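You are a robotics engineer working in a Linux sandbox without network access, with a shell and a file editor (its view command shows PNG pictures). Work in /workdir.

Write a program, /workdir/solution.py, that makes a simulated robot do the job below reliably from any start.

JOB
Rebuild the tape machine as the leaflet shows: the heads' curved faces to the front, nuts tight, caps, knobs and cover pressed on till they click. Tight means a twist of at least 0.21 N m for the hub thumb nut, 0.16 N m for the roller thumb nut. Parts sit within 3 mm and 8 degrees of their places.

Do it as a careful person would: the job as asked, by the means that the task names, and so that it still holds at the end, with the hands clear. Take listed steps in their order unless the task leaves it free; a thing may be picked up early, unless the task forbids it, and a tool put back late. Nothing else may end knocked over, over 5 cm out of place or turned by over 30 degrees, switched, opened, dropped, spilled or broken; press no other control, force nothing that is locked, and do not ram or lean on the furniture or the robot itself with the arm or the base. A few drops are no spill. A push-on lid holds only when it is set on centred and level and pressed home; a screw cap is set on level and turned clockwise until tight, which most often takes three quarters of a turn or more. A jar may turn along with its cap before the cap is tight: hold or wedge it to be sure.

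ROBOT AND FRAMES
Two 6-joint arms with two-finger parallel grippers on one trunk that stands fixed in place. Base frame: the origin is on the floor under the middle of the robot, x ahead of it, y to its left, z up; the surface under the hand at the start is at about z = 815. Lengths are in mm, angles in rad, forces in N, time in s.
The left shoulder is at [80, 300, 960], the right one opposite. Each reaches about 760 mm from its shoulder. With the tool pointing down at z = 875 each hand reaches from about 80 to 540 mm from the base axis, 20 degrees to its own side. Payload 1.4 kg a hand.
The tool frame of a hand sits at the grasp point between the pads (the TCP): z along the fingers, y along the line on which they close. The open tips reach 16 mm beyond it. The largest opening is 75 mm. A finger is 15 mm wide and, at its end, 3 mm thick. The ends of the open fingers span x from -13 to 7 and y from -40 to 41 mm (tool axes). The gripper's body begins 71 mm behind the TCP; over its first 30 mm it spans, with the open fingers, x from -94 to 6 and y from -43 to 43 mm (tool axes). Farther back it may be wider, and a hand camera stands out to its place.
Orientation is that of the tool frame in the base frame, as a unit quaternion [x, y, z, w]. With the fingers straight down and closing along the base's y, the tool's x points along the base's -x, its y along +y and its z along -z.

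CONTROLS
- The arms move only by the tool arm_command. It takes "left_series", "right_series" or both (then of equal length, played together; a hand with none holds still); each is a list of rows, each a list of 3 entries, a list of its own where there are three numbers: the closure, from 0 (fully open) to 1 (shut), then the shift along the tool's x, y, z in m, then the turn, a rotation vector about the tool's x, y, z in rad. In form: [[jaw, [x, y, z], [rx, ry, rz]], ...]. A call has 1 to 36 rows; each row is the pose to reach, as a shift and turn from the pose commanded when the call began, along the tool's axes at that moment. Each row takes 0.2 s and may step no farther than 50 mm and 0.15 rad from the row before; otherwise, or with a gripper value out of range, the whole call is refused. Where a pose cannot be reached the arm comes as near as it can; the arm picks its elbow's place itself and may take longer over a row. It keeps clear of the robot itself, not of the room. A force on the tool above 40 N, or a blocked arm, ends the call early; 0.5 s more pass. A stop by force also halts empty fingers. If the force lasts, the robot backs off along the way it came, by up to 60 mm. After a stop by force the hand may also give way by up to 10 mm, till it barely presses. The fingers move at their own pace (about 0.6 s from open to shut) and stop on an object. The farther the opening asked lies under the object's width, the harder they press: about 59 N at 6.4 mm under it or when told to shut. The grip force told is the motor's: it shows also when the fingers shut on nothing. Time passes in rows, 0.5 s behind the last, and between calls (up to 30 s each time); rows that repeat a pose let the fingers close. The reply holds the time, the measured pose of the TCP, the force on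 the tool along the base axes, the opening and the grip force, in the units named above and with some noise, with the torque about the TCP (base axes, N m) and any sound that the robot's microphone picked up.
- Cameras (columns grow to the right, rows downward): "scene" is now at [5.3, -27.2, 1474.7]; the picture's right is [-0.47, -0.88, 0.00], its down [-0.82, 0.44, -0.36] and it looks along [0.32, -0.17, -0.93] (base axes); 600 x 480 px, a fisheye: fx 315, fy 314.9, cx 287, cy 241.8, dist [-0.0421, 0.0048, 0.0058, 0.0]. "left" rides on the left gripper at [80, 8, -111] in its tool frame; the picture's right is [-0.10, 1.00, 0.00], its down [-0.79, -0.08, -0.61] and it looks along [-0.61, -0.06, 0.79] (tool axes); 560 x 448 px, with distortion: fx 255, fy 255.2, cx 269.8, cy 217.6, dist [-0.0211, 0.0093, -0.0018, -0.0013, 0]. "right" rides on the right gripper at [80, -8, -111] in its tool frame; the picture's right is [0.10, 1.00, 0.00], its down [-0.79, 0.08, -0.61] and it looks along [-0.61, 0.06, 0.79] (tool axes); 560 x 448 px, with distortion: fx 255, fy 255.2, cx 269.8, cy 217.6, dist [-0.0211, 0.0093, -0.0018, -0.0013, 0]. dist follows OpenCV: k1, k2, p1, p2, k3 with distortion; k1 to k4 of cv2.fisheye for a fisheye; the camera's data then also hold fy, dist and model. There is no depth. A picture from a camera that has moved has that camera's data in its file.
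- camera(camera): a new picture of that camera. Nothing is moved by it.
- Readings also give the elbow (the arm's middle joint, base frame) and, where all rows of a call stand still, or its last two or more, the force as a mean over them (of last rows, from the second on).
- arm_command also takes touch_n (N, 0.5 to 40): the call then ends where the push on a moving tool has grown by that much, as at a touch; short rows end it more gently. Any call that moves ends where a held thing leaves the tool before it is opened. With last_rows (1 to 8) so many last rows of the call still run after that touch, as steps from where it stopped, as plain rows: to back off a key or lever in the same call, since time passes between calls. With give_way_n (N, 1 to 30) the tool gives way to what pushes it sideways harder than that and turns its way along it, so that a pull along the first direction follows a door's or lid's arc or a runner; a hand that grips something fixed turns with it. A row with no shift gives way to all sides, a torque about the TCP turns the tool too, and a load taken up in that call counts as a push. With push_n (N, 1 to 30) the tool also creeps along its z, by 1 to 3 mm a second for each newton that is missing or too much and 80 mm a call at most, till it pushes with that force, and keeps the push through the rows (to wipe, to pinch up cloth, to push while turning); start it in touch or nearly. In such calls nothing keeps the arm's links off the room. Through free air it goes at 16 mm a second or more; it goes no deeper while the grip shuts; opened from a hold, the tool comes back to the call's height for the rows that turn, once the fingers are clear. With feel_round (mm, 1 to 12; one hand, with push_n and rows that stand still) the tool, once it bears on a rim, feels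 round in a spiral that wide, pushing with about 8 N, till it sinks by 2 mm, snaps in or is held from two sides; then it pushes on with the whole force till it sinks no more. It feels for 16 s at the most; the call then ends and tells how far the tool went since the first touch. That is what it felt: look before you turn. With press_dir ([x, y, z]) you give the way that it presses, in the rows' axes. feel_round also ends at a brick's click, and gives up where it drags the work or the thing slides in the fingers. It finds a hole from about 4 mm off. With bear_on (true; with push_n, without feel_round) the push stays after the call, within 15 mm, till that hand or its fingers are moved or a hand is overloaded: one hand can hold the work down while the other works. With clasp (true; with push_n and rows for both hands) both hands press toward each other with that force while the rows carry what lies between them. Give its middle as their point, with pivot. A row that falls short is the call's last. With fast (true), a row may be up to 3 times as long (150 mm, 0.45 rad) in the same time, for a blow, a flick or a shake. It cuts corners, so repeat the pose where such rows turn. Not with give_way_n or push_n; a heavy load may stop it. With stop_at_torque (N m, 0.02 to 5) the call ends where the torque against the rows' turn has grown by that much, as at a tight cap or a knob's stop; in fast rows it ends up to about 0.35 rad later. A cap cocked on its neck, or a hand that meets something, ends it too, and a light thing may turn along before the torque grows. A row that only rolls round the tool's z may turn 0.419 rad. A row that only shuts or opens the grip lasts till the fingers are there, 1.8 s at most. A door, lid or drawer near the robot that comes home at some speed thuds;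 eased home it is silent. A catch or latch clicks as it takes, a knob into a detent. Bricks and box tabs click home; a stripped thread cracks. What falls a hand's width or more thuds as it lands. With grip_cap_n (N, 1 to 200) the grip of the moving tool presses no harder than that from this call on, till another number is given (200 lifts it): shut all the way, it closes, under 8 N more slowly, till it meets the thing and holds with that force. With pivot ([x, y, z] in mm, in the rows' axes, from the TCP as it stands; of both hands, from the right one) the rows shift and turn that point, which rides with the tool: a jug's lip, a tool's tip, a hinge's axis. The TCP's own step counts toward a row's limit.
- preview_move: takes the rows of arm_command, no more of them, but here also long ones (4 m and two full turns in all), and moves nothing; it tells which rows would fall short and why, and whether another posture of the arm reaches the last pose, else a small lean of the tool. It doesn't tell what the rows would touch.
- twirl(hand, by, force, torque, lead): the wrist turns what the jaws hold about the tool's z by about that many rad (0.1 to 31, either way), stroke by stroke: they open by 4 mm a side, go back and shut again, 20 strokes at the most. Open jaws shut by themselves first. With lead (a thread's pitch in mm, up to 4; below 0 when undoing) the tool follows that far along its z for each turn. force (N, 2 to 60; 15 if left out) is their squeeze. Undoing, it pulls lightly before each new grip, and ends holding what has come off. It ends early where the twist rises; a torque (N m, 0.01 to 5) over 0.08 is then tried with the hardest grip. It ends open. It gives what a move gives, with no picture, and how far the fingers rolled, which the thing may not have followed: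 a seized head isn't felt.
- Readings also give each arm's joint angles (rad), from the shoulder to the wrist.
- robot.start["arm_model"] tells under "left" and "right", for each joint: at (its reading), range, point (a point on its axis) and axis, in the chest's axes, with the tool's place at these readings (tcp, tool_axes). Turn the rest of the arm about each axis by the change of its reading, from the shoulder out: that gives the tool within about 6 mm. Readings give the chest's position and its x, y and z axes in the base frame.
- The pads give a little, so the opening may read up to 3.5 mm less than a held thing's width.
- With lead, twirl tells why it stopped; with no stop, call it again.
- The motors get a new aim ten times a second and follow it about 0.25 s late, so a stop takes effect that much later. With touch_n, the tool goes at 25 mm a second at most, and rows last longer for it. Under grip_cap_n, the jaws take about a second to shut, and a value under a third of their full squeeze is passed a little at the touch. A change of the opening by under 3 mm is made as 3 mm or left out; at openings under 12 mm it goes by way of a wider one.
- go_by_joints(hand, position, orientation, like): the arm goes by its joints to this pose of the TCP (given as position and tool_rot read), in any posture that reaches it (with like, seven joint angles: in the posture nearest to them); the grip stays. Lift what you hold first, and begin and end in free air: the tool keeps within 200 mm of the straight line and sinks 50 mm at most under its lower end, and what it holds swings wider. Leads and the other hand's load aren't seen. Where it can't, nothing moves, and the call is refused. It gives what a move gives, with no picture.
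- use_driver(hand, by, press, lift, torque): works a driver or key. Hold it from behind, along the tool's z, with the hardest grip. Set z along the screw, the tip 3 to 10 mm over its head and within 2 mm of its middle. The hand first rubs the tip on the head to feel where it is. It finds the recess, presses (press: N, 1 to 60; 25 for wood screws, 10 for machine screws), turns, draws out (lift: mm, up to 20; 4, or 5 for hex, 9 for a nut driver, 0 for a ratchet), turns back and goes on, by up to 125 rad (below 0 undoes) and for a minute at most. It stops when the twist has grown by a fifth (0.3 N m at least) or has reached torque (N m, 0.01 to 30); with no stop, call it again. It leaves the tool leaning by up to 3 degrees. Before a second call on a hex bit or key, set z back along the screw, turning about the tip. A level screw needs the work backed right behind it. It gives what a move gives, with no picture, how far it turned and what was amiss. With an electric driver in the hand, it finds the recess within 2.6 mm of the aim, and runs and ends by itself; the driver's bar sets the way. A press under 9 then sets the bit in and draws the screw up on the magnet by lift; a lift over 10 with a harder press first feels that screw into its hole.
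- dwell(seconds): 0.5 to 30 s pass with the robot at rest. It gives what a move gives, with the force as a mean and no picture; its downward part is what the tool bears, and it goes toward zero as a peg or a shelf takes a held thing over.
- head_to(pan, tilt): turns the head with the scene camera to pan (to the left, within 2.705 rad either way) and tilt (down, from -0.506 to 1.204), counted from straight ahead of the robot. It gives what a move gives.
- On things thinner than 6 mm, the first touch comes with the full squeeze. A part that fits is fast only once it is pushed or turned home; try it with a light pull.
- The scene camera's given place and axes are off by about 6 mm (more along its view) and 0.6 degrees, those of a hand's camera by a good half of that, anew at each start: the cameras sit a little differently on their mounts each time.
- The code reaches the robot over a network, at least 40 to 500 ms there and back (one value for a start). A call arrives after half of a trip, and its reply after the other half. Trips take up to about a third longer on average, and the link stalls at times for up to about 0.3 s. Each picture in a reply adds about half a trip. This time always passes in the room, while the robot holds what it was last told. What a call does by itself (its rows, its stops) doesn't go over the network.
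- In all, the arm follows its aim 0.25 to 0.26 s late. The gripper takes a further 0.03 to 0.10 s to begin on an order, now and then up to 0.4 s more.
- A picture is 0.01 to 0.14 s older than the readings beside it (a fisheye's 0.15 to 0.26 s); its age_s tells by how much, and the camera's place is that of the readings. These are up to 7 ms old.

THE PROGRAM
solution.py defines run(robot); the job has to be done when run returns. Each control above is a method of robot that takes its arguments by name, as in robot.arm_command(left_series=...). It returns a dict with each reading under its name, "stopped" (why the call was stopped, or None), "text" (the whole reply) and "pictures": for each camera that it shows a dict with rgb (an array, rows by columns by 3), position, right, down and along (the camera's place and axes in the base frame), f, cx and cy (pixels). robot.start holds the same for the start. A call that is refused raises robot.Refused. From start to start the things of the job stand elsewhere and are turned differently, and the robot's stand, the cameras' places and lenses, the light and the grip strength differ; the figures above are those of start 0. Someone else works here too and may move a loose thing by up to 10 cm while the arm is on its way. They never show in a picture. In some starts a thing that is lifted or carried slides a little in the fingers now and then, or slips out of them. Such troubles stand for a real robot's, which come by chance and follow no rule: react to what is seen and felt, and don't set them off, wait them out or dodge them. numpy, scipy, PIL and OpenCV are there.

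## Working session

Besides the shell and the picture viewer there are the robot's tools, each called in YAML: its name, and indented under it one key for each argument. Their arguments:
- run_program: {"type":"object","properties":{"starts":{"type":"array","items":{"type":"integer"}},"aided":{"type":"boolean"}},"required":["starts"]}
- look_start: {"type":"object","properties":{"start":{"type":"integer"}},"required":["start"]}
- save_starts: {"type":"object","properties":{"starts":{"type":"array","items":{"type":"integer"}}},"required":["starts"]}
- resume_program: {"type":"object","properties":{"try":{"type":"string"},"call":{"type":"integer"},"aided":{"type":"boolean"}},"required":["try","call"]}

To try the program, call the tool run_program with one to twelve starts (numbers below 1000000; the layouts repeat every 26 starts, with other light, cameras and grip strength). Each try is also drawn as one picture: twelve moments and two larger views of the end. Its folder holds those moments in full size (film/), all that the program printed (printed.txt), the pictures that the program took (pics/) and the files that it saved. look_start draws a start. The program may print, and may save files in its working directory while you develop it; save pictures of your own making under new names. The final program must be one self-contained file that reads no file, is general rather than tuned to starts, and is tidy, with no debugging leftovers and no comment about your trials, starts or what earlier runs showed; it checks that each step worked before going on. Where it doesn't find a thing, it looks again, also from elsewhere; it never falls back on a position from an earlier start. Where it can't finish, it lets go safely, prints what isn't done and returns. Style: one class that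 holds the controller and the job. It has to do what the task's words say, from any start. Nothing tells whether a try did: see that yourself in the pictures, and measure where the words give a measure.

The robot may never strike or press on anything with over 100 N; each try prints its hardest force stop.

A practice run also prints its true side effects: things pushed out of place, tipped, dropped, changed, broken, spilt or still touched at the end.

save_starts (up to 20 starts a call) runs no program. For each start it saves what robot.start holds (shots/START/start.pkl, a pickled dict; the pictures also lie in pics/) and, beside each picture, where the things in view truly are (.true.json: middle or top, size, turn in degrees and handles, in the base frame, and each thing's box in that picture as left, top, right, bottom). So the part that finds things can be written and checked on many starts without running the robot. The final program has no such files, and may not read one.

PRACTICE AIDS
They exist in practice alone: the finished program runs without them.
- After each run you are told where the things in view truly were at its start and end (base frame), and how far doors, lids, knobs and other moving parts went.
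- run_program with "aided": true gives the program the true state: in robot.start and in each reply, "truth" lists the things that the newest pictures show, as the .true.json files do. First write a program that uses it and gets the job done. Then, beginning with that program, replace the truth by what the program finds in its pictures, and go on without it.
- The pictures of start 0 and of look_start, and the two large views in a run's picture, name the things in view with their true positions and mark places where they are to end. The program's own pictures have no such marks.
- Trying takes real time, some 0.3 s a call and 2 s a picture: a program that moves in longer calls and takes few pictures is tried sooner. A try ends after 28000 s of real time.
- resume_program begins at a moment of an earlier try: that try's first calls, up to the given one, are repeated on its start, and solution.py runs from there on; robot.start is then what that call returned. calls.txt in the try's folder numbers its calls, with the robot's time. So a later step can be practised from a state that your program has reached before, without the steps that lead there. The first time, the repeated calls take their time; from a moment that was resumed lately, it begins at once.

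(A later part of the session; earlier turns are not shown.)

```bash
cd /workdir/dev; cat src/70_act.py
```

```text
    # ------------------------------------------------------------------------------------------------------ measuring

    def fit_standing(self, view, part, frame, spreads, kind=None):
        """Fit a part that stands near a pose to a picture, with these doubts about its x, y, z and yaw."""
        kind = kind or part.kind
        edges = part_edges(kind, (inverse(frame) @ view.pose)[:3, 3])
        edges = edges[unblocked(carried(frame, edges[:, :3]), view.pose[:3, 3], self.solids(without=part), slack=6)]

        def frame_for(values):
            return pose(values[..., :3]) @ frame @ pose(axes=about(2, values[..., 3]))

        fit = fit_edges(view, lambda eye: edges, lambda values: swollen(frame_for(values), kind, values[..., 4]),
                        np.diag([*spreads[:3], spreads[3] if kind.box else 1e-3, SIZE_DOUBT]) ** 2,
                        reaches=(10, 7, 5, 3, 2, 2)[2 * (max(spreads) < 2.5):])
        fit.pose = frame_for(fit.values)
        fit.merit = merit(view, kind, fit)
        return fit

    def measure(self, view, part, spread):
        """Correct a standing part's place, and the hand's height, by a picture.  Returns whether that shows it."""
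        spreads = (spread, spread, np.clip(view.doubt[2], 0.4, 3.0), 0.15)
        turns = np.arange(12 if part.kind.box and spread > 3 else 1) * np.pi / 6
        fit = max((self.fit_standing(view, part, part.pose @ pose(axes=about(2, turn)), spreads) for turn in turns),
                  key=lambda fit: fit.merit)
        if fit.share < 0.65 and fit.seen > 40:
            steps, rises = np.arange(-14, 15, 7), [0] if view.located else np.arange(-10, 11, 5)
            starts = pose(vectors(*np.meshgrid(steps, steps, rises)).reshape(-1, 3)) @ part.pose
            moved = max((self.fit_standing(view, part, start, (4, 4, spreads[2], 0.15)) for start in starts), key=lambda fit: fit.merit)
            fit = moved if moved.share > max(0.65, fit.share + 0.15) and moved.hits > fit.hits else fit
        say('  measure',view.call,view.located,view.doubt.round(1),(fit.pose-part.pose)[:3,3].round(1),fit.hits,fit.seen) #DBG
        if fit.share < 0.55 or fit.hits < 25:
            return False
        level = pose((part.pose - fit.pose)[2, 3] * UP)
        part.pose, view.arm.offset = level @ fit.pose, level @ view.arm.offset
        return True

    def sits_home(self, arm, part):
        """Look how a part stands on its post, and return whether that is as it should."""
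        kind, seat = part.kind, part.seat
        yaws = np.arange(4) * np.pi / 2 if kind.name in HEAD_HUES else [0.0]
        starts = seat @ pose(np.outer(np.arange(0, entry_height(seat) + 3, 3), UP)[:, None], about(2, yaws)).reshape(-1, 4, 4)
        for attempt in range(3):
            view = self.look_at(part, arm) if attempt else self.look(arm)
            fit, askew = (max((self.fit_standing(view, part, start, spreads) for start in starts), key=lambda fit: fit.merit)
                          for spreads in ((0.5, 0.5, 2, 0.03), (4, 4, 2, 0.12)))
            height = (fit.pose - seat)[2, 3]
            say('  height',view.call,view.located,height.round(1),'felt',(part.pose-seat)[2,3].round(1),fit.values[:2].round(1),heading_of(fit.pose).round(2),fit.hits,fit.seen,'askew',(askew.pose-seat)[:3,3].round(1),askew.hits,askew.seen,self.check(part)) #DBG
            if fit.share > max(0.55, askew.share - 0.2) and fit.hits >= 25:
                part.pose = pose((*seat[:2, 3], fit.pose[2, 3]), fit.pose[:3, :3])
                return height < {"loose": 4.5, "click": 2.8 if kind.box else 3.5, "screw": 2.5}[kind.fit] and abs(heading_of(fit.pose)) < 0.5
            if attempt and view.located and askew.share > 0.65 and askew.hits >= 25:
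                part.pose = askew.pose
                return False
        self.forget(part)
        raise Trouble(f"the {kind.name} is not seen on its post")

    def measure_held(self, view, part):
        """Fit a held part's pose in the hand to a picture.  It sits as it was gripped, unless that fits clearly worse."""
        kind, frame = part.kind, view.tool @ part.in_hand
        ahead = unit(np.cross(view.tool[:3, 1], frame[:3, 2]))
        middle = pose(carried(view.tool, PAD[None])[0], np.c_[ahead, np.cross(frame[:3, 2], ahead), frame[:3, 2]])

        def fitted(spreads, start=None, turn=0.0):
            def frame_for(values):
                return middle @ from_twist(values[..., :6]) @ inverse(middle) @ frame @ pose(axes=about(2, turn))

            fit = fit_edges(view, lambda eye: part_edges(kind, eye), lambda values: swollen(frame_for(values), kind, values[..., 6]),
                            np.diag([*spreads, 0.03 if kind.box else 1e-3, SIZE_DOUBT]) ** 2, start, 0 * view.hidden, (6, 4, 3, 2, 2))
            fit.pose, fit.turn = frame_for(fit.values), turn
            return fit

        fit = max((fitted((1.5, 1.0, 1.2, 0.008, 0.01), turn=turn) for turn in np.arange(4 if kind.name in HEAD_HUES else 1) * np.pi / 2),
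                  key=lambda fit: merit(view, kind, fit) * (0.7 if fit.turn else 1))
        if fit.share < 0.85 or np.linalg.norm(fit.values[:3]) > 2.5:
            slid = max((fitted((4.0, 1.0, 6.0, 0.008, 0.01), (x, 0, z, 0, 0, 0, 0), fit.turn)
                        for x in (0, -5, 5, -10, 10) for z in (0, -6, -12)), key=lambda fit: fit.hits)
            if slid.hits > fit.hits + 0.05 * fit.seen or slid.hits > 0.95 * fit.hits and slid.values[2] < -3:
                fit = slid
        if fit.share < 0.7:
            tilts = sorted(np.arange(-12, 13) * 0.09, key=abs)[:25 if kind is COVER else 9]
            tipped = max((fitted((3.0, 1.0, 4.0, 0.015, 0.3), (0, 0, z, 0, tilt, 0, 0), fit.turn) for z in (0, -6) for tilt in tilts),
                         key=lambda fit: fit.hits)
            if tipped.share > fit.share + 0.12:
                fit = tipped
        say('  held',view.call,view.located,fit.values[:3].round(1),(fit.values[3:]*100).round(1),fit.hits,fit.seen,'TURNED'*bool(fit.turn)) #DBG
        if fit.share > 0.5:
            part.in_hand = inverse(view.tool) @ fit.pose
        return fit.share

    # ------------------------------------------------------------------------------------------------ moving one part

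    def approach(self, part, pick):
        """Bring the open hand over a part and look at it.  Returns whether the grip that was planned still suits it."""
        arm, kind, planned = pick.arm, part.kind, part.pose

        def shows(view):
            coloured = self.sought(part) and part in self.observe(view)
            return part in self.parts and (self.measure(view, part, 4.0) or coloured)

        def inspect():
            for _ in range(2):
                if part in self.parts and shows(self.look_at(part, arm)):
                    return True
            self.forget(part)
            return False

        def unchanged():
            if kind is COVER and abs(heading_of(inverse(planned) @ part.pose)) > np.pi / 2:
                part.pose = part.pose @ pose(axes=about(2, np.pi))
            change = to_twist(inverse(planned) @ part.pose)
            return part.kind is kind and np.linalg.norm(change[:3]) < 18 and abs(change[5]) < 0.3

        self.use(arm)
        if pick.blind and not (inspect() and unchanged()):
            return False
        arm.jaw = pick.opening
        self.travel(arm, pose(pick.out + 5 * UP) @ part.pose @ pick.hold)
        if not shows(self.look(arm)) and not pick.blind:
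            if not (inspect() and unchanged()):
                return False
            arm.jaw = pick.opening
            self.travel(arm, pose(pick.out + 5 * UP) @ part.pose @ pick.hold)
            self.look(arm)
        if not (part in self.parts and unchanged()):
            return False
        way = angles_for(arm, pose(np.outer((0, 0.3, 0.6, 1), pick.out)) @ part.pose @ pick.hold)
        pick.gap = self.clearance(arm, way, pick.opening, self.solids(without=part)).min()
        return pick.gap > -part.moves and joint_room(arm, way).min() > 0

    def pick_up(self, part, pick):
        """Grip a part that the hand stands over, and begin to lift it."""
        arm, kind = pick.arm, part.kind
        room = min(pick.gap, (pick.opening - pick.width) / 2)
        self.settle(arm, pose(pick.out) @ part.pose @ pick.hold, np.clip(room - 3, 1.2, 3.0))
        self.shift(arm, part.pose @ pick.hold)
        self.measure(self.look(arm), part, 2.0)
        goal = part.pose @ pick.hold
        say('  down',(goal - self.tool(arm))[:3, 3]) #DBG
        if 7 < self.distance_to(arm, goal) < 14:
            self.shift(arm, goal)
        if self.distance_to(arm, goal) > 7:
            self.move_straight(arm, pose(pick.out) @ self.relaxed(arm), 15)
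            raise Trouble(f"the fingers did not come down round the {kind.name}")
        if self.distance_to(arm, goal) > 1.5:
            self.shift(arm, goal, wait=False)
        self.set_jaw(arm, 0)
        say('  grip',arm.opening,round(pick.width,1),(goal - self.tool(arm))[:3, 3]) #DBG
        if not (-4.5 - 4 * abs(pick.shift) < arm.opening - pick.width < 2.5
                or not (pick.square and kind is kind.upright) and arm.opening > 10):
            self.set_jaw(arm, pick.opening, wait=False)
            self.move_straight(arm, pose(pick.out) @ self.aimed(arm), 15)
            self.forget(part)
            raise Trouble(f"what the fingers met is not as wide as the {kind.name}")
        part.in_hand, part.handled, arm.load, arm.width = inverse(self.tool(arm)) @ part.pose, True, part, pick.width
        part.in_hand[1, 3] = inverse(pick.hold)[1, 3]
        way = angles_for(arm, pose(np.outer((0.3, 0.6, 1), pick.out)) @ goal)
        if part.seat is not None:
            self.move_straight(arm, raised(self.aimed(arm), entry_height(part.seat) + 14 - (part.pose - part.seat)[2, 3]), 15, wait=False)
        elif self.clearance(arm, way, arm.opening, self.solids(), self.load_points(arm)).min() > 1:
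            self.move_straight(arm, pose(pick.out) @ self.aimed(arm), 15, wait=False)
        part.seat = None

    def let_go(self, arm, part, frame):
        """Take the strain off the arm, open the fingers and draw them away upward."""
        self.move_straight(arm, raised(self.relaxed(arm), -1.0), 15, wait=False)
        self.set_jaw(arm, arm.opening + 9, wait=False)
        part.in_hand, part.pose, arm.load = None, frame, None
        self.move_straight(arm, raised(self.aimed(arm), part.kind.height + 5), 15)

    def put_down(self, arm, frame):
        """Stand the held part on the table or the panel."""
        part = arm.load
        self.travel(arm, raised(frame @ inverse(part.in_hand), 16))
        self.measure_held(self.look(arm), part)
        frame = frame @ pose(axes=about(2, np.round(heading_of(inverse(frame) @ self.held_pose(arm)) / (np.pi / 2)) * np.pi / 2))
        self.shift(arm, raised(frame, -5) @ inverse(part.in_hand), 6)
        self.let_go(arm, part, pose((*self.held_pose(arm)[:2, 3], frame[2, 3]), frame[:3, :3]))
        part.moves, part.sharpness = part.moves + 1, 0.5

    def check_hold(self, view):
        part = view.arm.load
        if view.arm.opening < 5 or self.measure_held(view, part) < 0.45:
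            raise Trouble(f"the {part.kind.name} does not sit well in the fingers")

    def regrip(self, arm, quarters, pitch):
        """Stand the held part, tipped by some quarter turns about the fingers' closing line; swing the opened hand round it
        to a new pitch, and grip it again.  Where the hand can't lean far enough, the part drops the last few degrees."""
        part, kind, solids, opening = arm.load, arm.load.kind, self.solids(), min(arm.width + 18, FULL_OPENING)
        across = part.in_hand[1, :3]
        lying = resting(kind, about(1, quarters * QUARTER) @ about(2, np.arctan2(across[0], across[1])))
        point = carried(lying, max(kind.height - 10, min(kind.height - 3, 12)) * UP[None])[0]
        if kind.box:
            point[2] = max(point[2], carried(lying, part_hull(kind))[:, 2].max() - 18.5)

        def swing(tilt):
            first = lying @ inverse(part.in_hand)
            first = first @ pose(PAD, about(1, tilt * np.sign(pitch_of(first)))) @ pose(-PAD)
            rest = pose(point, tool_axes(0, np.linspace(pitch_of(first), pitch, 7)[1:])) @ pose(-PAD)
            return off_the_ground(np.concatenate([first[None], rest]))

        spots = pose(self.free_spots(30, solids, self.tool(arm)[:3, 3], count=30)[:, None], about(2, HEADINGS[::2])).reshape(-1, 4, 4)
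        tilts, outs = np.arange(1 if kind is COVER and quarters % 2 else 4) * 0.07, np.tile(20 * UP, (len(spots), 1))
        costs = np.array([self.rate(arm, spots @ swing(tilt)[0], outs, opening, solids) + 25 * tilt for tilt in tilts])
        costs += self.rate(arm, spots @ swing(0)[-1], outs, opening, solids)
        tilt, spot = tilts[np.argmin(costs.min(1))], spots[np.argmin(costs.min(0))]
        say('== regrip',kind.name,arm.hand,self.robot.t,len(self.robot.log),quarters,pitch_of(lying@inverse(part.in_hand)).round(2),round(pitch,2),tilt,spot[:3,3].round(),costs.min()) #DBG
        if costs.min() == np.inf:
            raise Trouble(f"there is no room to turn the {kind.name}")
        self.use(arm)
        self.travel(arm, raised(spot @ swing(tilt)[0], 16))
        self.measure_held(self.look(arm), part)
        self.shift(arm, raised(spot @ swing(tilt)[0], -5), 6)
        spot[:2, 3] += (self.tool(arm) - spot @ swing(tilt)[0])[:2, 3]
        tools = spot @ swing(tilt)
        self.move_straight(arm, raised(self.relaxed(arm), -1.0), 15, wait=False)
        try:
            self.set_jaw(arm, opening)
            self.note_bias(arm)
            self.follow(arm, angles_for(arm, arm.bias @ tools[1:]), 16)
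            self.settle(arm, tools[-1], 2.0)
        finally:
            self.set_jaw(arm, 0)
            part.in_hand = inverse(self.tool(arm)) @ spot @ lying
            part.in_hand[1, 3] = 0
        say('  swung',(self.tool(arm)-tools[-1])[:3,3],arm.force,arm.opening) #DBG
        self.move_straight(arm, raised(self.aimed(arm), 45), 12)
        self.check_hold(self.look(arm))

    def stow(self, arm, **options):
        """Stand the held part in a waiting place; first grip it anew till the fingers come from above."""
        part = arm.load
        for _ in range(4):
            pitch = pitch_of(inverse(part.in_hand))
            if LEAST_PITCH < pitch < 0.75:
                break
            quarters = np.ceil((pitch - MOST_PITCH - 0.2) / QUARTER) if pitch > 0 else np.floor((pitch - LEAST_PITCH + 0.2) / QUARTER)
            self.regrip(arm, quarters, (MOST_PITCH + 0.1 * (part.kind is COVER), 0.0, LEAST_PITCH)[int(np.sign(quarters)) + 1])
        frames, onward = self.waiting_places(part, pose(SEATS[part.kind.name][0]), **options)
        put = self.best_put(arm, inverse(part.in_hand), arm.width, frames, part.kind.height + 10, self.solids(), onward)
        if put.cost == np.inf:
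            raise Trouble(f"the hand reaches no free place for the {part.kind.name}")
        self.use(arm)
        self.put_down(arm, put.frame)

    # ------------------------------------------------------------------------------------------------ fitting one part

    def carrying(self, arm, seat, spot, heights):
        """Joint angles that bring the held part's foot to heights over a spot of its seat."""
        return angles_for(arm, arm.bias @ pose(vectors(*spot, heights)) @ seat @ inverse(arm.load.in_hand))

    def peck(self, arm, seat, touches, spot, level, lift):
        """Lift the held part, set it down on a spot of a level, and add to the touches where its foot has come to rest.

        Each joint comes from the same side every time, so that its friction leaves much the same lag, which is
        allowed for from then on.
        """
        path = self.carrying(arm, seat, spot, level + np.r_[lift, np.linspace(lift / 2, -PECK_DEPTH, 5)])
        path[0] -= 0.0015 * lift * np.where(path[-1] < path[0] - 0.002, -1, 1)
        clear = max(0, level + lift / 2 - (inverse(arm.bias) @ self.aimed(arm) @ arm.load.in_hand - seat)[2, 3])
        self.follow(arm, np.array([angles_for(arm, raised(self.aimed(arm), clear)), path[0]]), 25, path[1:])
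        landed = (self.held_pose(arm) - seat)[:3, 3]
        arm.bias = pose((*np.clip(spot - landed[:2], -3.5, 3.5) / (1.2 + len(touches) ** 0.7), 0)) @ arm.bias
        touches.append(landed)
        say('  peck',np.array(spot),landed,round(level,1),arm.force[2]) #DBG

    def seek_hole(self, arm, seat, touches, middle, doubt, lift, tries):
        """Peck at the likeliest spots till the held part sinks in.  Each touch on top rules out the spot where it was."""
        offsets = SEARCH_SPOTS - middle
        for _ in range(tries):
            chances = (1 + np.einsum("xyi,ij,xyj->xy", offsets, np.linalg.inv(doubt), offsets) / 4) ** -3
            top = top_level(touches)
            for touch in touches:
                near = np.exp(-(np.linalg.norm(SEARCH_SPOTS - touch[:2], axis=2) / 1.2) ** 4)
                chances *= 0.02 + near if touch[2] < top - SUNK_IN else 1 - 0.9 * near
            self.peck(arm, seat, touches, SEARCH_SPOTS.reshape(-1, 2)[np.argmax(gaussian_filter(chances, 3.5))], top, lift)
            if touches[-1][2] < top - SUNK_IN:
                return True
        return False

    def thread_on(self, arm, seat, attempt):
        """Feel for the post with the held part, and return whether it has gone on.

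        The first touch is made beside the post's middle, to feel its height.  The camera judges distance worst: what
        the height was out by moves the guess along its line of sight, and the doubt is longest along that line.
        """
        part, entry, touches, error = arm.load, entry_height(seat), [], 0.0
        view = self.look(arm)
        if self.measure_held(view, part) < 0.45 or np.linalg.norm(to_twist(inverse(seat) @ self.held_pose(arm))[3:]) > 0.6:
            raise Trouble(f"the {part.kind.name} does not sit well in the fingers")
        sight = unit((view.tool @ part.in_hand - view.pose)[:3, 3])
        self.note_bias(arm)
        self.peck(arm, seat, touches, 6 * (np.array([1, 0]) if part.kind.box else (-1) ** attempt * unit(view.tool[:2, 1])), entry, 9)
        if touches[0][2] > entry - 6.5:
            middle = sight[:2] * (0.25 + 0.49 * (entry - touches[0][2])) / max(np.hypot(*sight[:2]), 0.5)
            doubt = (0.8 ** 2 * np.eye(2) + 0.7 ** 2 * np.outer(sight[:2], sight[:2])) * (1 + attempt)
            if not self.seek_hole(arm, seat, touches, middle, doubt, 9, 11):
                return False
            error = top_level(touches) - entry
            say('  IN',part.kind.name,len(touches),'sight',sight,'across',unit(view.tool[:2,1]),'middle',middle,'landed',touches[-1],'top',round(error,2)) #DBG
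        elif np.hypot(*touches[0][:2]) > 3.5:
            return False
        correction = pose((*-touches[-1][:2] * (part.kind is not COVER), -error))
        part.in_hand = inverse(self.tool(arm)) @ correction @ self.held_pose(arm)
        return True

    def slide_down(self, arm, seat):
        """Take the held part down its post; where it catches on a shoulder, feel for the way over that.

        Returns the height that it has got to.
        """
        landed = (self.held_pose(arm) - seat)[:3, 3] * UP
        for _ in range(5):
            aim = max(landed[2] - 26, -8)
            self.follow(arm, self.carrying(arm, seat, landed[:2] / 2, np.array([aim])), 6)
            landed = (self.held_pose(arm) - seat)[:3, 3]
            say('  home',landed,arm.force) #DBG
            if landed[2] > max(aim + 7, 3.3 if arm.load.kind is COVER else 11):
                touches = [landed]
                found = self.seek_hole(arm, seat, touches, np.zeros(2), np.eye(2), 3, 6)
                landed = touches[-1]
                if not found:
                    break
            elif aim < -4:
                break
        return landed[2]

    def set_on_post(self, arm, seat):
        """Carry the held part to its seat and leave it there, as far down as it goes.  Caps and knobs are pressed on."""
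        part, kind, entry = arm.load, arm.load.kind, entry_height(seat)
        frame = self.best_seating(arm, inverse(part.in_hand), arm.width, kind, seat, self.solids()).frame
        self.clicked = False
        for attempt in range(3):
            self.travel(arm, raised(frame @ inverse(part.in_hand), entry + 12))
            if self.thread_on(arm, frame, attempt) and (kind.fit == "screw" or self.slide_down(arm, frame) < entry - 5):
                break
            self.move_straight(arm, raised(self.relaxed(arm), entry + 22 - (self.held_pose(arm) - seat)[2, 3]), 15, wait=False)
        else:
            raise Trouble(f"the {kind.name} did not go onto its post")
        part.seat, frame = seat, raised(frame, (self.held_pose(arm) - seat)[2, 3])
        if kind.fit == "click" and not kind.box:
            self.bear_down(arm, frame[:3, 3] + kind.height / 2 * UP, np.inf)
        self.let_go(arm, part, frame)

    def turning_arc(self, kind, seat):
        """The hand that can turn a nut farthest in one stroke, and its tool's poses along that stroke."""
        headings, solids, best = -np.arange(0, 4 * np.pi, ARC_STEP), self.solids(), (-np.inf, None, None)
        solids = [solid for solid in solids if np.hypot(*(solid[:2] - seat[:2, 3])) > 3 or solid[7] < seat[2, 3] + 1]
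        for arm in self.arms.values():
            for pitch in PITCHES[3:]:
                tools = seat @ holds(kind, headings, pitch, STYLES[0])[0]
                angles = angles_for(arm, tools)
                free = (joint_room(arm, angles) > 0.12) & (joint_room(arm, angles_for(arm, raised(tools, 35))) > 0.03)
                if free.any():
                    free[free] = self.clearance(arm, angles[free], kind.grip + 12, solids) > 2
                ends = np.flatnonzero(np.diff(np.r_[False, free, False])).reshape(-1, 2)
                for first, last in ends:
                    score = min((last - first) * ARC_STEP, 2.7) * (1 - 0.3 * abs(pitch)) * (1 + 0.15 * (arm is self.working))
                    spare = max(0, (last - first - 54) // 2)
                    if score > best[0]:
                        best = (score, arm, tools[first + spare:last - spare])
        if best[0] < 0.2:
            raise Trouble("no hand can turn the nut")
        return best[1:]

    def twist_felt(self, arm, seat):
        """The torque on the hand about an upright axis."""
        lever = self.deck[:3, :3] @ (self.tool(arm) - seat)[:3, 3] / 1000
        return (arm.moment + np.cross(lever, arm.force))[2]

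    def tighten(self, part):
        """Turn a nut clockwise, stroke by stroke, and return whether it has come tight.

        The strokes are brisk while the nut stands high, then watchful, and once the twist rises they are cut into
        small steps till it is well over the mark.
        """
        kind, seat = part.kind, part.seat
        arm, arc = self.turning_arc(kind, seat)
        height, at, lead = (part.pose - seat)[2, 3], len(arc) // 2, ARC_STEP * kind.pitch / (2 * np.pi)
        say('  arc',arm.hand,len(arc)*ARC_STEP,np.arccos(-arc[0,2,2]).round(2),height.round(1)) #DBG
        self.use(arm)
        arm.jaw = kind.grip + 12
        self.travel(arm, raised(arc[at], height + 18))
        self.look(arm)
        self.settle(arm, raised(arc[at], height + 16), 1.5)
        self.shift(arm, raised(arc[at], height), wait=False)
        arc = inverse(arm.offset) @ arc
        self.set_jaw(arm, 0)
        free, wary, firm, turned = [0.06], 0, 0, 0.0
        while firm < 8 and turned < 70 and abs(arm.opening - kind.grip + 1) < 4:
            brisk = not wary and height - len(arc) * lead > 1.2
            if at == len(arc) - 1:
                at = 0
                self.set_jaw(arm, kind.grip + 12, wait=False)
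                self.follow(arm, angles_for(arm, raised(arc[::-1], height)), 56, wait=False, fast=True)
                self.set_jaw(arm, 0, wait=not brisk, fast=True)
            last = min(at + 2, len(arc) - 1) if wary else len(arc) - 1
            path = angles_for(arm, raised(arc[at + 1:last + 1], height - (3 if turned < 4 else 1)))
            if brisk:
                self.follow(arm, path, 56, fast=True)
            elif wary:
                self.follow(arm, path, 28)
            elif self.follow(arm, path, 28, may_stop=True, stop_at_torque=0.35):
                wary, last = 4, at + np.argmin(np.abs(wrap(heading_of(arc[at:]) - heading_of(true_tool(arm, arm.angles)))))
            twist = self.twist_felt(arm, seat) - np.median(free)
            if not wary:
                free.append(twist + np.median(free))
            wary = 4 if twist > 0.17 else max(wary - 1, 0)
            firm = firm + (4 if twist > 0.42 else 1) if twist > 1.5 * kind.torque else 0
            turned, height, at = turned + (last - at) * ARC_STEP, max(0, height - (last - at) * lead), last
            part.pose = raised(seat, height)
            say('  turn',round(turned,1),'h',round(height,1),'twist',twist.round(2),np.median(free).round(2),(self.tool(arm)-arm.offset@arc[at])[:3,3].round(1),arm.opening,wary) #DBG
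        self.let_go(arm, part, part.pose)
        return self.sits_home(arm, part) and firm >= 8

    @staticmethod
    def bearing(arm, angles, point):
        """How far beyond these angles the joints must be told to go for the tool to bear down on a point with 1 N."""
        tools = true_tool(arm, angles + np.vstack([np.zeros(6), 1e-5 * np.eye(6)]))
        moves = carried(tools[1:] @ inverse(tools[0]), point[None])[:, 0] - point
        return -moves[:, 2] / 1e-5 / 1000 / JOINT_STIFFNESS

    def bear_down(self, arm, point, leeway):
        """Press down on a point, harder and harder, till it clicks or the tool has slid by the leeway; then ease off."""
        angles, start, last = arm_angles(arm, arm.aim), self.aimed(arm), 0
        push = self.bearing(arm, angles, point)
        for force in (13, 20, 26, 31, 36, 41, 46):
            stopped = self.follow(arm, angles + np.outer(np.linspace(last, force, 5)[1:], push), 10, may_stop=True)
            last, slid = force, np.linalg.norm((self.tool(arm) - inverse(arm.bias) @ start)[:2, 3])
            say('  push',force,(self.tool(arm)-inverse(arm.bias)@start)[:3,3].round(1),arm.force,stopped,self.clicked) #DBG
            if self.clicked or stopped or slid > leeway:
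                break
        self.follow(arm, np.linspace(arm_angles(arm, arm.aim), arm.angles, 8)[1:], 25)

    def press_home(self, part):
        """Press on a part's top with the shut fingers, and return whether it has clicked."""
        top, solids = part.pose[:3, 3] + part.kind.height * UP, self.solids(without=part)
        heading, pitch = (a.ravel() for a in np.meshgrid(HEADINGS, np.arange(-3, 8) / 10))
        corners = vectors(np.interp(pitch, (-0.1, 0.1), (-5, 5.5)), 0, FINGER_TIP)
        tools = pose(top, tool_axes(heading, pitch)) @ pose(-corners)
        options = []
        for arm in self.arms.values():
            costs = self.rate(arm, tools, np.tile(15 * UP, (len(tools), 1)), 0, solids) + 2 * (arm is not self.working)
            for i in np.argsort(costs)[:60]:
                angles = angles_for(arm, tools[i])
                pressing = angles + 38 * self.bearing(arm, angles, top)
                options.append((costs[i] + max(3 - min(joint_room(arm, pressing) * 100, body_room(arm, pressing)), 0), arm, tools[i]))
        cost, arm, tool = min(options, key=lambda option: option[0])
        self.use(arm)
        arm.jaw = 0
        self.travel(arm, raised(tool, 12))
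        self.look(arm)
        self.settle(arm, raised(tool, 10), 1.5)
        self.shift(arm, tool, wait=False)
        self.bear_down(arm, top, (part.kind.box or [part.kind.radius])[0] - 3)
        self.move_straight(arm, raised(self.relaxed(arm), 30), 15)
        return self.sits_home(arm, part) and self.clicked
```

```bash
cd /workdir/dev; cat src/75_rake.py src/45_find.py
```

```text
    # ------------------------------------------------------------------------------------------------- awkward parts
    # Some parts stand where no hand can grip them: far behind the deck, or in the gap before it.  They are pushed into
    # the open with the head cover, held by one end, before anything is fitted.

    def awkwardness(self, kind, places):
        """How far places on the table are from the open ground beside the deck, where a hand has room and reach."""
        behind_tabs = (places[:, 0] > DECK_HALF[0]) * np.clip((150 - np.abs(places[:, 1])) / 15, 0, 1)
        return (np.maximum(DECK_HALF[1] + 75 - np.abs(places[:, 1]), 0) + 2 * np.maximum(self.reaches(places).min(0) - 630, 0)
                + np.maximum(220 - carried(self.deck, places)[:, 0], 0) + 6 * behind_tabs * np.maximum(146 + kind.radius - places[:, 0], 0))

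    def rake_holds(self):
        """Each hand with each hold that it could have on the rake, and what a push is worth after getting that hold."""
        options = [(arm, inverse(arm.load.in_hand), 1.0) for arm in self.arms.values() if arm.load]
        return options + [(arm, rake_hold(pitch), 0.7 if arm.load else 0.6 if pitch == RAKE_PITCHES[0] else 0.45)
                          for arm in self.arms.values() for pitch in RAKE_PITCHES]

    def best_push(self, part):
        """The straight push with the head cover that helps a part most, or None."""
        kind, cover, best = part.kind, self.loose_parts(COVER)[0], Record(score=0.0, arm=None)
        solids = [solid for solid in self.solids(without=part) if solid not in part_solids(cover.kind, cover.pose)]
        stances, costs = rake_stances(kind)
        lengths = np.arange(0, 301, 15.0)
        for turn in about(2, HEADINGS):
            way = turn[:, 0]
            places = part.pose[:3, 3] + np.outer(lengths, way)
            gaps = distances(places + 2 * UP, [solid for solid in solids if solid[7] > TABLE], 60) - (kind.box or [kind.radius])[0]
            free = (gaps > min(gaps[0], 6) - 1.5) & self.on_table(places, 25)
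            gains = self.awkwardness(kind, places[:1]) - self.awkwardness(kind, places) - 0.2 * lengths
            gains = gains[:np.argmin(np.r_[True, free[1:], False])]
            for arm, hold, worth in self.rake_holds():
                load = carried(inverse(hold), part_hull(COVER))
                starts = pose(places[0] - way * (kind.radius + RAKE_LEAD), turn) @ stances @ hold
                alive, least = np.flatnonzero(worth * gains.max() / (1 + 0.12 * costs) > best.score), np.full(len(starts), 7.0)
                for i, move in [(0, height * UP) for height in (0, 30, 60)] + [(i, way * (lengths[i] + RAKE_LEAD)) for i in range(1, len(gains))]:
                    angles = angles_for(arm, pose(move) @ starts[alive])
                    angles, alive = (a[joint_room(arm, angles) > 0.02] for a in (angles, alive))
                    if len(alive):
                        near = solids + part_solids(kind, part.pose) * (i == 0)
                        least[alive] = np.minimum(least[alive], self.clearance(arm, angles, RAKE_WIDTH, near, load, 7))
                        alive = alive[least[alive] > 1]
                    if not len(alive):
                        break
                    scores = worth * (gains[i] - 8) / (1 + 0.12 * costs[alive] + 0.03 * (7 - least[alive]) ** 2)
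                    if scores.max() > best.score:
                        j = alive[np.argmax(scores)]
                        best = Record(score=scores.max(), arm=arm, hold=hold, ready=worth == 1, way=way, length=min(lengths[i], 135),
                                      frame=starts[j] @ inverse(hold), gap=least[j])
        return best if best.arm else None

    def rake_costs(self, arm, frames, solids, pitch=RAKE_PITCHES[0]):
        """What it costs a hand to take the cover, lying at each of some poses, by the one end and by the other."""
        tools = (frames[:, None] @ pose(axes=about(2, [0, np.pi])) @ rake_hold(pitch)).reshape(-1, 4, 4)
        return self.rate(arm, tools, np.tile(35 * UP, (len(tools), 1)), RAKE_WIDTH + 14, solids).reshape(-1, 2)

    def take_rake(self, arm):
        """Make one move toward having the head cover in a hand, held by its end."""
        cover = self.loose_parts(COVER)[0]
        if cover.in_hand is not None:
            self.stow(next(other for other in self.arms.values() if other.load), raker=arm)
            return
        if cover.kind is not COVER:
            self.advance(cover, pose(SEATS[COVER.name][0]))
            return
        costs = self.rake_costs(arm, cover.pose[None], self.solids(without=cover))[0]
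        say('== rake',arm.hand,self.robot.t,len(self.robot.log),cover.pose[:3,3].round(),costs.min()) #DBG
        if costs.min() > 9 + 4 * cover.moves:
            self.set_aside(cover, raker=arm)
            return
        cover.pose = cover.pose @ pose(axes=about(2, np.pi * np.argmin(costs)))
        pick = Record(arm=arm, hold=rake_hold(RAKE_PITCHES[0]), out=35 * UP, width=RAKE_WIDTH, opening=RAKE_WIDTH + 14,
                      blind=False, shift=0, square=True)
        if self.approach(cover, pick):
            self.pick_up(cover, pick)

    def push_part(self, part, push):
        """Let the rake down behind a part, push that along the table, and look where it has got to."""
        arm, cover, planned = push.arm, push.arm.load, part.pose
        self.use(arm)
        self.travel(arm, raised(push.frame @ push.hold, 35))
        view = self.look(arm)
        self.check_hold(view)
        self.observe(view)
        start = pose((part.pose - planned)[:3, 3]) @ push.frame @ inverse(cover.in_hand)
        if part not in self.parts or np.linalg.norm((start - push.frame @ push.hold)[:3, 3]) > 4 + push.gap:
            return
        self.settle(arm, raised(start, 30), 1.5)
        self.shift(arm, start, 10)
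        if self.distance_to(arm, start) > 4:
            self.shift(arm, start, 10)
        say('  lowered',(start-self.tool(arm))[:3,3],arm.force) #DBG
        lowered = self.distance_to(arm, start) < 7
        for length in np.linspace(0, push.length + RAKE_LEAD, 2 + int(push.length / 40)) if lowered else ():
            self.shift(arm, pose(push.way * length) @ start, 10)
            part.pose = pose(push.way * max(length - RAKE_LEAD, 0)) @ planned
            say('  pushed',length,(pose(push.way*length)@start-self.tool(arm))[:3,3],arm.force) #DBG
            if self.distance_to(arm, pose(push.way * length) @ start) > 10:
                break
        self.move_straight(arm, pose(12 * UP - 5 * lowered * push.way) @ self.relaxed(arm), 10, wait=False)
        part.sharpness = 0.0
        view = self.look_at(part, arm)
        self.measure_held(view, cover)
        self.observe(view)
        say('  now',part in self.parts,part.kind.name,part.pose[:2,3].round(),self.check(part)) #DBG
        if not lowered:
            raise Trouble(f"the head cover did not come down behind the {part.kind.name}")
        if np.linalg.norm((part.pose - planned)[:3, 3]) > 25:
            part.failures = 0

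    def set_aside(self, part, **options):
        """Move a part to a waiting place."""
        picks = self.picks(part.kind, part.pose, self.solids(without=part))
        plan = self.relay_move(part, picks, pose(SEATS[part.kind.name][0]), **options)
        say('== aside',part.kind.name,self.robot.t,len(self.robot.log),part.pose[:2,3].round(),plan.pick and (plan.pick.arm.hand,round(plan.pick.cost,1),round(plan.cost,1),plan.frame[:3,3])) #DBG
        if plan.pick is None:
            raise Trouble(f"no hand can take hold of the {part.kind.name}")
        if self.approach(part, plan.pick):
            self.pick_up(part, plan.pick)
            self.put_down(plan.pick.arm, plan.frame)

    def bring_out(self, part):
        """Make one move toward having an awkward part in the open."""
        holder = next((arm for arm in self.arms.values() if arm.load), None)
        if part.sharpness < 0.6:
            self.observe(self.look_at(part))
            part.sharpness = max(part.sharpness, 0.6)
            return
        if not holder and part.failures < 2 and self.picks(part.kind, part.pose, self.solids(without=part), 14):
            self.set_aside(part, panel=False)
            return
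        if self.wanted(COVER) and not self.loose_parts(COVER):
            self.take_stock(COVER)
        push = part.kind.upright is not COVER and self.loose_parts(COVER) and self.best_push(part)
        say('== push',part.kind.name,self.robot.t,len(self.robot.log),part.pose[:2,3].round(),push and (push.arm.hand,pitch_of(push.hold).round(2),push.ready,push.way[:2],push.length,round(push.score),push.gap.round(1),push.frame[:3,1].round(2))) #DBG
        if push and push.ready:
            self.push_part(part, push)
        elif push and push.arm is holder:
            self.regrip(holder, -1, pitch_of(push.hold) + QUARTER)
        elif push:
            self.take_rake(push.arm)
        else:
            part.failures += 1
            neighbours = [other for other in self.loose_parts(*KINDS.values()) if other is not part and other.handy
                          and other.in_hand is None and np.linalg.norm((other.pose - part.pose)[:3, 3]) < 130]
            if neighbours and part.failures > 1:
                if holder:
                    self.stow(holder, panel=False)
                self.set_aside(min(neighbours, key=lambda other: np.linalg.norm((other.pose - part.pose)[:3, 3])), panel=False)

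    def clear_awkward_parts(self):
        """Bring every part that no hand could take well at its turn into the open."""
        for _ in range(60):
            parts = [part for kind in KINDS.values() for part in self.loose_parts(kind)[:self.wanted(kind)]
                     if not part.handy and part.in_hand is None and part.seat is None and part.failures < 5]
            for part in parts:
                part.handy = bool(self.picks(part.kind, part.pose, self.solids_at_turn(part), HANDY_COST))
            part = min((part for part in parts if not part.handy), key=lambda part: part.failures, default=None)
            try:
                if part:
                    self.bring_out(part)
                elif any(len(self.loose_parts(kind)) < self.wanted(kind) for kind in KINDS.values()):
                    self.take_stock(*KINDS.values())
                else:
                    break
            except Trouble as trouble:
                say('  TROUBLE',self.robot.t,trouble) #DBG
                if not part:
                    break
                part.failures += 1
                self.recover(trouble, keep=COVER)
        self.recover(None, panel=False)


# ---------------------------------------------------------------------------------------------------- finding things

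def part_faces(kind):
    """Spots on a part that may show, as rows of place (3), normal (3), area and the number of their paint."""
    shape, paints = kind.upright, list(PAINTS)
    top, side, steel, black = (paints.index(paint) for paint in (*shape.paints, "steel", "black"))
    half, step = shape.box or (shape.grip / 2,) * 2, max(2.5, shape.radius / 5.5)
    x, y = (np.ravel(a) for a in np.meshgrid(*((np.arange(n) + 0.5) / n * 2 * h - h for h in half for n in [round(2 * h / step)])))
    area, radius, head = 4 * half[0] * half[1] / len(x), np.hypot(x, y), shape.name in HEAD_HUES
    if shape.box:
        along = np.linspace(-0.8, 0.8, 5)
        rim = np.vstack([vectors(*pair, 0) for s in (1, -1) for pair in ((along, s), (s, along))])
        normals, rim = np.trunc(rim), rim * (*half, 0)
        plain = (rim[:, 0] > -5.5) | (not head)
        rim, normals = rim[plain], normals[plain]
        widths, bright = np.abs(normals[:, :2]) @ half[::-1] * 2 / 5, head & (x < -5.5)
        on_top = on_foot = (x > head_front(y)) | (not head)
        holes = head & (np.min([np.hypot(x - hole[0], y - hole[1]) for hole in HEAD_HOLES], 0) < 2.3)
    else:
        normals = circle(14)
        rim, widths = normals * half[0], np.full(14, 2 * np.pi * half[0] / 14)
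        on_foot, holes, bright = radius < half[0] - 0.5, radius < shape.bore, (radius < 9.3) & (shape.name == "pinch roller")
        on_top = on_foot & (radius > shape.profile[-1, 0])
    faces = [np.column_stack([vectors(x, y, z), np.tile(normal, (len(x), 1)), np.full(len(x), area), paint])[kept]
             for z, normal, paint, kept in ((shape.height, UP, np.where(bright, steel, top), on_top),
                                            (0, -UP, np.select([holes, bright], [black, steel], side), on_foot))]
    for share in (0.2, 0.5, 0.8)[shape.fit == "screw":]:
        faces.append(np.column_stack([rim + share * shape.height * UP, normals, widths * shape.height / 3, np.full(len(rim), side)]))
    if head and kind.attitude[2, 0] < -0.5:
        faces.append(np.array([(head_front(y), y, z, -1, 0, 0, 58, steel) for y in (-7, 0, 7) for z in (5, 11.5, 18)]))
    faces = np.vstack(faces)
    faces[:, :3], faces[:, 3:6] = carried(kind.attitude, faces[:, :3]), faces[:, 3:6] @ kind.attitude[:3, :3].T
    faces[:, 7] += faces[:, 5] < 0.6
    return faces[faces[:, 5] > -0.5]


FACES = {shape: part_faces(shape) for kind in KINDS.values() for shape in (kind, *FALLEN[kind])}


def tones(image):
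    """Colours as brightness, redness and greenness."""
    red, green, blue = np.moveaxis(np.log(image + 8), -1, 0)
    return np.stack([(red + green + blue) / 3, red - blue, green - (red + blue) / 2], -1)


def tone_density(tone, paint):
    """How likely tones, taken against the table's, are for a paint: its middle tone and its spread."""
    middle, spread = np.array(paint, np.float32).reshape(2, 3)
    return (1 + (((tone - middle) / spread) ** 2).sum(-1) / 5) ** -4 * (0.073 / spread.prod())


def head_spots():
    """Spots on a head, as rows of place (3), normal (3) and 1 where they are coloured, 0 where they are steel."""
    across, along, heights = np.array([-9.5, -5, 0, 5, 9.5]), np.array([[-2.0], [3], [8]]), np.array([[5.0], [11], [18]])
    patches = [(vectors(head_front(across), across, heights), unit(vectors(-1, across / 9, 0)), 0),
               (vectors(11.5, 0.8 * across, heights), (1, 0, 0), 1)]
    for side, end in ((1, 23), (-1, 0)):
        patches += [(vectors(-8, across / 2, end), side * UP, 0), (vectors(along, 0.8 * across, end), side * UP, 1),
                    (vectors(along.T, 12 * side, heights), (0, side, 0), 1)]
    return np.vstack([np.concatenate([places, normals + 0 * places, coloured + 0 * places[..., :1]], -1).reshape(-1, 7)
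                      for places, normals, coloured in patches])


HEAD_SPOTS = head_spots()


def face_contrast(view, kind, frame):
    """How much more of its colour a head shows on its body than on its steel face, where a pose has these."""
    if kind.name not in HEAD_HUES:
        return 0.3
    frame = frame @ kind.attitude
    places = carried(frame, HEAD_SPOTS[:, :3])
    facing = np.maximum(((HEAD_SPOTS[:, 3:6] @ frame[:3, :3].T) * unit(view.pose[:3, 3] - places)).sum(1) - 0.1, 0) + 1e-6
    hues = tones(sample(view.image, project(view, places))) @ HEAD_HUES[kind.name]
    body, face = facing * HEAD_SPOTS[:, 6], facing * (1 - HEAD_SPOTS[:, 6])
    return np.clip((np.average(hues, weights=body) - np.average(hues, weights=face)) * min(face.sum() / 0.3, 1), -0.15, 0.3)


def merit(view, kind, fit):
    """How well a fit shows a part."""
    return fit.hits * fit.share * (0.3 + face_contrast(view, kind, fit.pose))


def lines_of_sight(view):
    """The direction in which every other pixel of every other row looks."""
    def direction(slopes):
        size = np.linalg.norm(slopes, axis=-1, keepdims=True) + 1e-9
        return np.concatenate([slopes * np.sin(size) / size, np.cos(size)] if view.fisheye else [slopes, 1 + 0 * size], -1)

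    wanted = np.stack(np.meshgrid(*(np.arange(0.5, count, 2) for count in view.image.shape[1::-1])), -1)
    slopes = (wanted - view.centre) / view.focal
    for _ in range(4):
        slopes += (wanted - pixels(view, direction(slopes))) / view.focal
    return unit(direction(slopes)) @ view.pose[:3, :3].T


def read_colours(view, table, solids):
    """Note for each pixel how far it can see, whether it shows bare table or case, and how much it speaks for each paint."""
    def enlarged(layer):
        return cv2.resize(layer.astype(np.float32), view.image.shape[1::-1], interpolation=cv2.INTER_NEAREST)

    eye, rays = view.pose[:3, 3], lines_of_sight(view)
    to_table = (TABLE - eye[2]) / np.minimum(rays[..., 2], -1e-3)
    blocked = first_hits(eye, rays, solids, 2.0)
    blocked[rays @ view.pose[:3, 2] < 0.45] = 0
    view.depth = enlarged(np.minimum(blocked, 2000)) * (view.hidden == 0)
    ground = eye + rays * to_table[..., None]
    view.solids, margin = [[*solid[:6], TABLE - 50, solid[7]] for solid in solids if solid[6] == TABLE], 6 if view.located else 14
    clear = (to_table < first_hits(eye, rays, view.solids, margin)) & (to_table < blocked)
    view.open = (enlarged(clear & (distances(ground - 20 * UP, [table]) < -10)) > 0) & (view.hidden == 0)
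    case = (enlarged(first_hits(eye, rays, view.solids[:1], margin) < np.minimum(to_table, blocked)) > 0) & (view.hidden == 0)
    shaded = enlarged(distances(ground + UP, [solid for solid in solids if solid[4] > 100 and solid[7] > TABLE + 30], 60) < 60)
    tone = tones(cv2.GaussianBlur(view.image, (0, 0), 0.6))
    near = view.open & (enlarged((np.abs(ground[..., :2] - (20, 0)) < (210, 560)).all(-1)) > 0)
    if near.sum() < 2000:
        return False
    tone -= np.median(tone[near], 0)
    for widening in (2.5, 1.5):
        bare = np.exp(-((tone / np.multiply(BARE_TABLE[3:], widening)) ** 2).sum(-1) / 2) * view.open
        sums = cv2.GaussianBlur(cv2.resize(np.dstack([tone * bare[..., None], bare]), None, None, 0.125, 0.125, cv2.INTER_AREA), (0, 0), 5)
        tone -= cv2.resize(sums[..., :3] / (sums[..., 3:] + 0.02), view.image.shape[1::-1])
    tone[view.image.min(2) > 238] = (0.6, 0.5, -0.035)
    table_only, other = 0.9 * tone_density(tone, BARE_TABLE), 0.1 * tone_density(tone, ANY_PAINT)
    bare = table_only + 0.15 * (np.maximum(shaded, case) * sum(tone_density(tone, paint) for paint in SHADOWS)
                                + case * sum(tone_density(tone, paint) for paint in CASE_PAINTS))
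    view.tone, view.known = tone, view.open | case
    view.bare, view.explained = ((density / (density + other) * view.known).astype(np.float32) for density in (bare, table_only))
    view.evidence = [(np.log(0.15 + 0.85 * tone_density(tone, paint) / (bare + other)) * np.where(view.known, 1, 0.25)).astype(np.float32)
                     for paint in PAINTS.values()]
    return True


def likeness(view, kind, frames):
    """For a part at each of the poses: how much the colours speak for it, the area that shows, and its whole area."""
    faces = FACES[kind]
    points = carried(frames, faces[:, :3])
    toward = view.pose[:3, 3] - points
    spots, distance = project(view, points), np.linalg.norm(toward, axis=-1)
    area = np.maximum(((faces[:, 3:6] @ np.swapaxes(frames[:, :3, :3], 1, 2)) * toward).sum(-1), 0) / distance * faces[:, 6]
    shown = area * (sample(view.depth, spots) > distance - 4)
    score = sum((sample(view.evidence[int(paint)], spots[:, faces[:, 7] == paint]) * shown[:, faces[:, 7] == paint]).sum(1)
                for paint in set(faces[:, 7]))
    return score, shown.sum(1), area.sum(1)


def best_match(view, kind, places):
    """The pose near some places at which a part fits the colours best."""
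    yaws = np.arange(0, np.pi * (1 if kind is COVER else 2), np.pi / 6) if kind.box else np.zeros(1)
    frames = pose(places[:, None], about(2, yaws)).reshape(-1, 4, 4)
    step, match = max(3.0, kind.radius / 6), None
    while step > 0.6:
        score, shown, whole = likeness(view, kind, frames)
        score += 150 * np.minimum(distances(carried(frames, part_hull(kind)[::2]), view.solids).min(1) + 3, 0)
        best = np.argmax(score)
        if match and score[best] < match.score + 1:
            step /= 2
        match = Record(kind=kind, pose=frames[best], score=score[best], shown=shown[best], whole=whole[best])
        turns = np.array([0, 1, -1] if kind.box else [0]) * step / kind.radius
        frames = (match.pose @ pose(NEIGHBOURS[:, None] * step, about(2, turns))).reshape(-1, 4, 4)
    if np.linalg.norm(match.pose[:3, 3] - places.mean(0)) > kind.radius + 15:
        match.score = min(match.score, 0)
    return match


def find_parts(view, places, kinds):
    """What stands at any of the places: for each thing, the best match of each of the kinds."""
    eye, found = view.pose[:3, 3], []
    foreign = cv2.GaussianBlur(view.known - view.bare, (0, 0), 1)
    in_view = sample(view.depth, project(view, places + 14 * UP)) > np.linalg.norm(places - eye, axis=-1) - 20
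    places = places[in_view & (np.max([sample(foreign, project(view, places + height * UP)) for height in (8, 13)], 0) > 0.4)]
    if not 0 < len(places) < 30000:
        return found
    scores = np.max([likeness(view, kind, pose(places))[0] for kind in kinds if kind is not COVER], 0)
    for _ in range(40):
        if scores.max() < 40:
            break
        place = places[np.argmax(scores)]
        off = np.linalg.norm(places - place, axis=1)
        matches = [best_match(view, kind, places[off < kind.radius + 4][::1 + int(kind.radius ** 2 / 150)]) for kind in kinds]
        best = max(matches, key=lambda match: match.score)
        hull = carried(best.pose, part_hull(best.kind))
        covered, around = (outlines(view, [hull], margin) for margin in (2, int(6 + 12 * view.focal[0] / np.linalg.norm(place - eye))))
        around = (around > covered) & view.known
        if (best.score > 0.6 * best.shown and best.shown > 0.2 * best.whole and view.known[covered > 0].mean() > 0.3
                and view.bare[around].sum() > 0.4 * around.sum()):
            found.append(matches)
            view.explained = np.maximum(view.explained, covered)
            for layer in view.evidence:
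                layer[covered > 0] = np.minimum(layer[covered > 0], 0)
        scores[(off < 8) | (sample(covered, project(view, places + 10 * UP)) > 0)] = 0
    return found


def leaflet_solids(frame):
    """The leaflet leans back on its stand; the frame lies in the middle of its front edge."""
    return [block(*(frame[:2, 3] + frame[:2, 0] * (96 + 12 * step)), 96 - 12 * step, 210, TABLE, TABLE + 53 * (step + 1), heading_of(frame))
            for step in range(5)]


def find_furnishings(views, shelf):
    """The table's top, which may run on under the robot's shelf, and as solids the leaflet and the other large things on it."""
    def foreignness(points):
        """1 where the pictures show no bare table, -1 where they do, 0 where they can't tell."""
        return np.mean([sample(view.open * (1 - 2 * view.explained), project(view, points)) for view in views], 0)

    grid = plan_grid((-500, -1000), (900, 1000), 5, TABLE)
    shown = foreignness(grid)
    count, labels, sizes, _ = cv2.connectedComponentsWithStats(cv2.erode((shown < -0.2).astype(np.uint8), np.ones((5, 5))))
    near = [label for label in range(1, count) if sizes[label, 4] > 200 and np.abs(grid[labels == label][:, :2]).max(1).min() < 300]
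    top = grid[np.isin(labels, near)]
    top = np.vstack([top, top[distances(top * (1, 1, 0), [shelf], 60) < 44] - (40, 0, 0)])
    centre, size, turn = cv2.minAreaRect(top[:, :2].astype(np.float32))
    table = block(*centre, size[0] / 2 + 10, size[1] / 2 + 10, TABLE - 100, TABLE, np.radians(turn))

    along = np.linspace(-200, 200, 21)
    rises = np.linspace(5, 60, 8)
    inner = np.vstack([vectors(2, along, 5)] + [vectors(rises * 0.45, side * 203, rises) for side in (1, -1)])
    outer = np.vstack([vectors(-8, along, 0)] + [vectors(rises * 0.45, side * 222, rises) for side in (1, -1)])
    frames = pose(plan_grid((130, -450), (480, 450), 10, TABLE).reshape(-1, 1, 3), about(2, np.arange(-0.5, 0.51, 0.05))).reshape(-1, 4, 4)
    for step in (5, 3, 2, 1, 0):
        scores = np.concatenate([(foreignness(carried(some, inner)) - foreignness(carried(some, outer))).mean(1)
                                 for some in np.array_split(frames, 1 + len(frames) // 5000)])
        leaflet = frames[np.argmax(scores)]
        frames = (leaflet @ pose(NEIGHBOURS[:, None] * step, about(2, np.array([0, 1, -1]) * step / 250))).reshape(-1, 4, 4)
    solids = leaflet_solids(leaflet) if scores.max() > 0.4 else []

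    covered = (shown > 0) & (distances(grid - 20 * UP, [table], 1) < -5)
    for view in views:
        covered &= unblocked(grid, view.pose[:3, 3], solids, 10)
    thickness = 5 * cv2.distanceTransform(cv2.morphologyEx(covered.astype(np.uint8), cv2.MORPH_CLOSE, np.ones((3, 3))), cv2.DIST_L2, 5)
    while thickness.max() > 48:
        middle = grid.reshape(-1, 3)[np.argmax(thickness)]
        ring = circle(40)
        middles = middle + plan_grid((-40, -40), (41, 41), 3, 0).reshape(-1, 1, 3)
        contrast = foreignness(middles + ring * (SPOOL_RADIUS - 5) + 12 * UP) - foreignness(middles + ring * (SPOOL_RADIUS + 9) + 6 * UP)
        middle, radius = middles[np.argmax(contrast.mean(1)), 0], max(thickness.max(), SPOOL_RADIUS) + 8
        solids.append(cylinder(*middle[:2], radius, TABLE, TABLE + 18))
        thickness[np.linalg.norm(grid - middle, axis=-1) < radius + 20] = 0
    return table, solids
```

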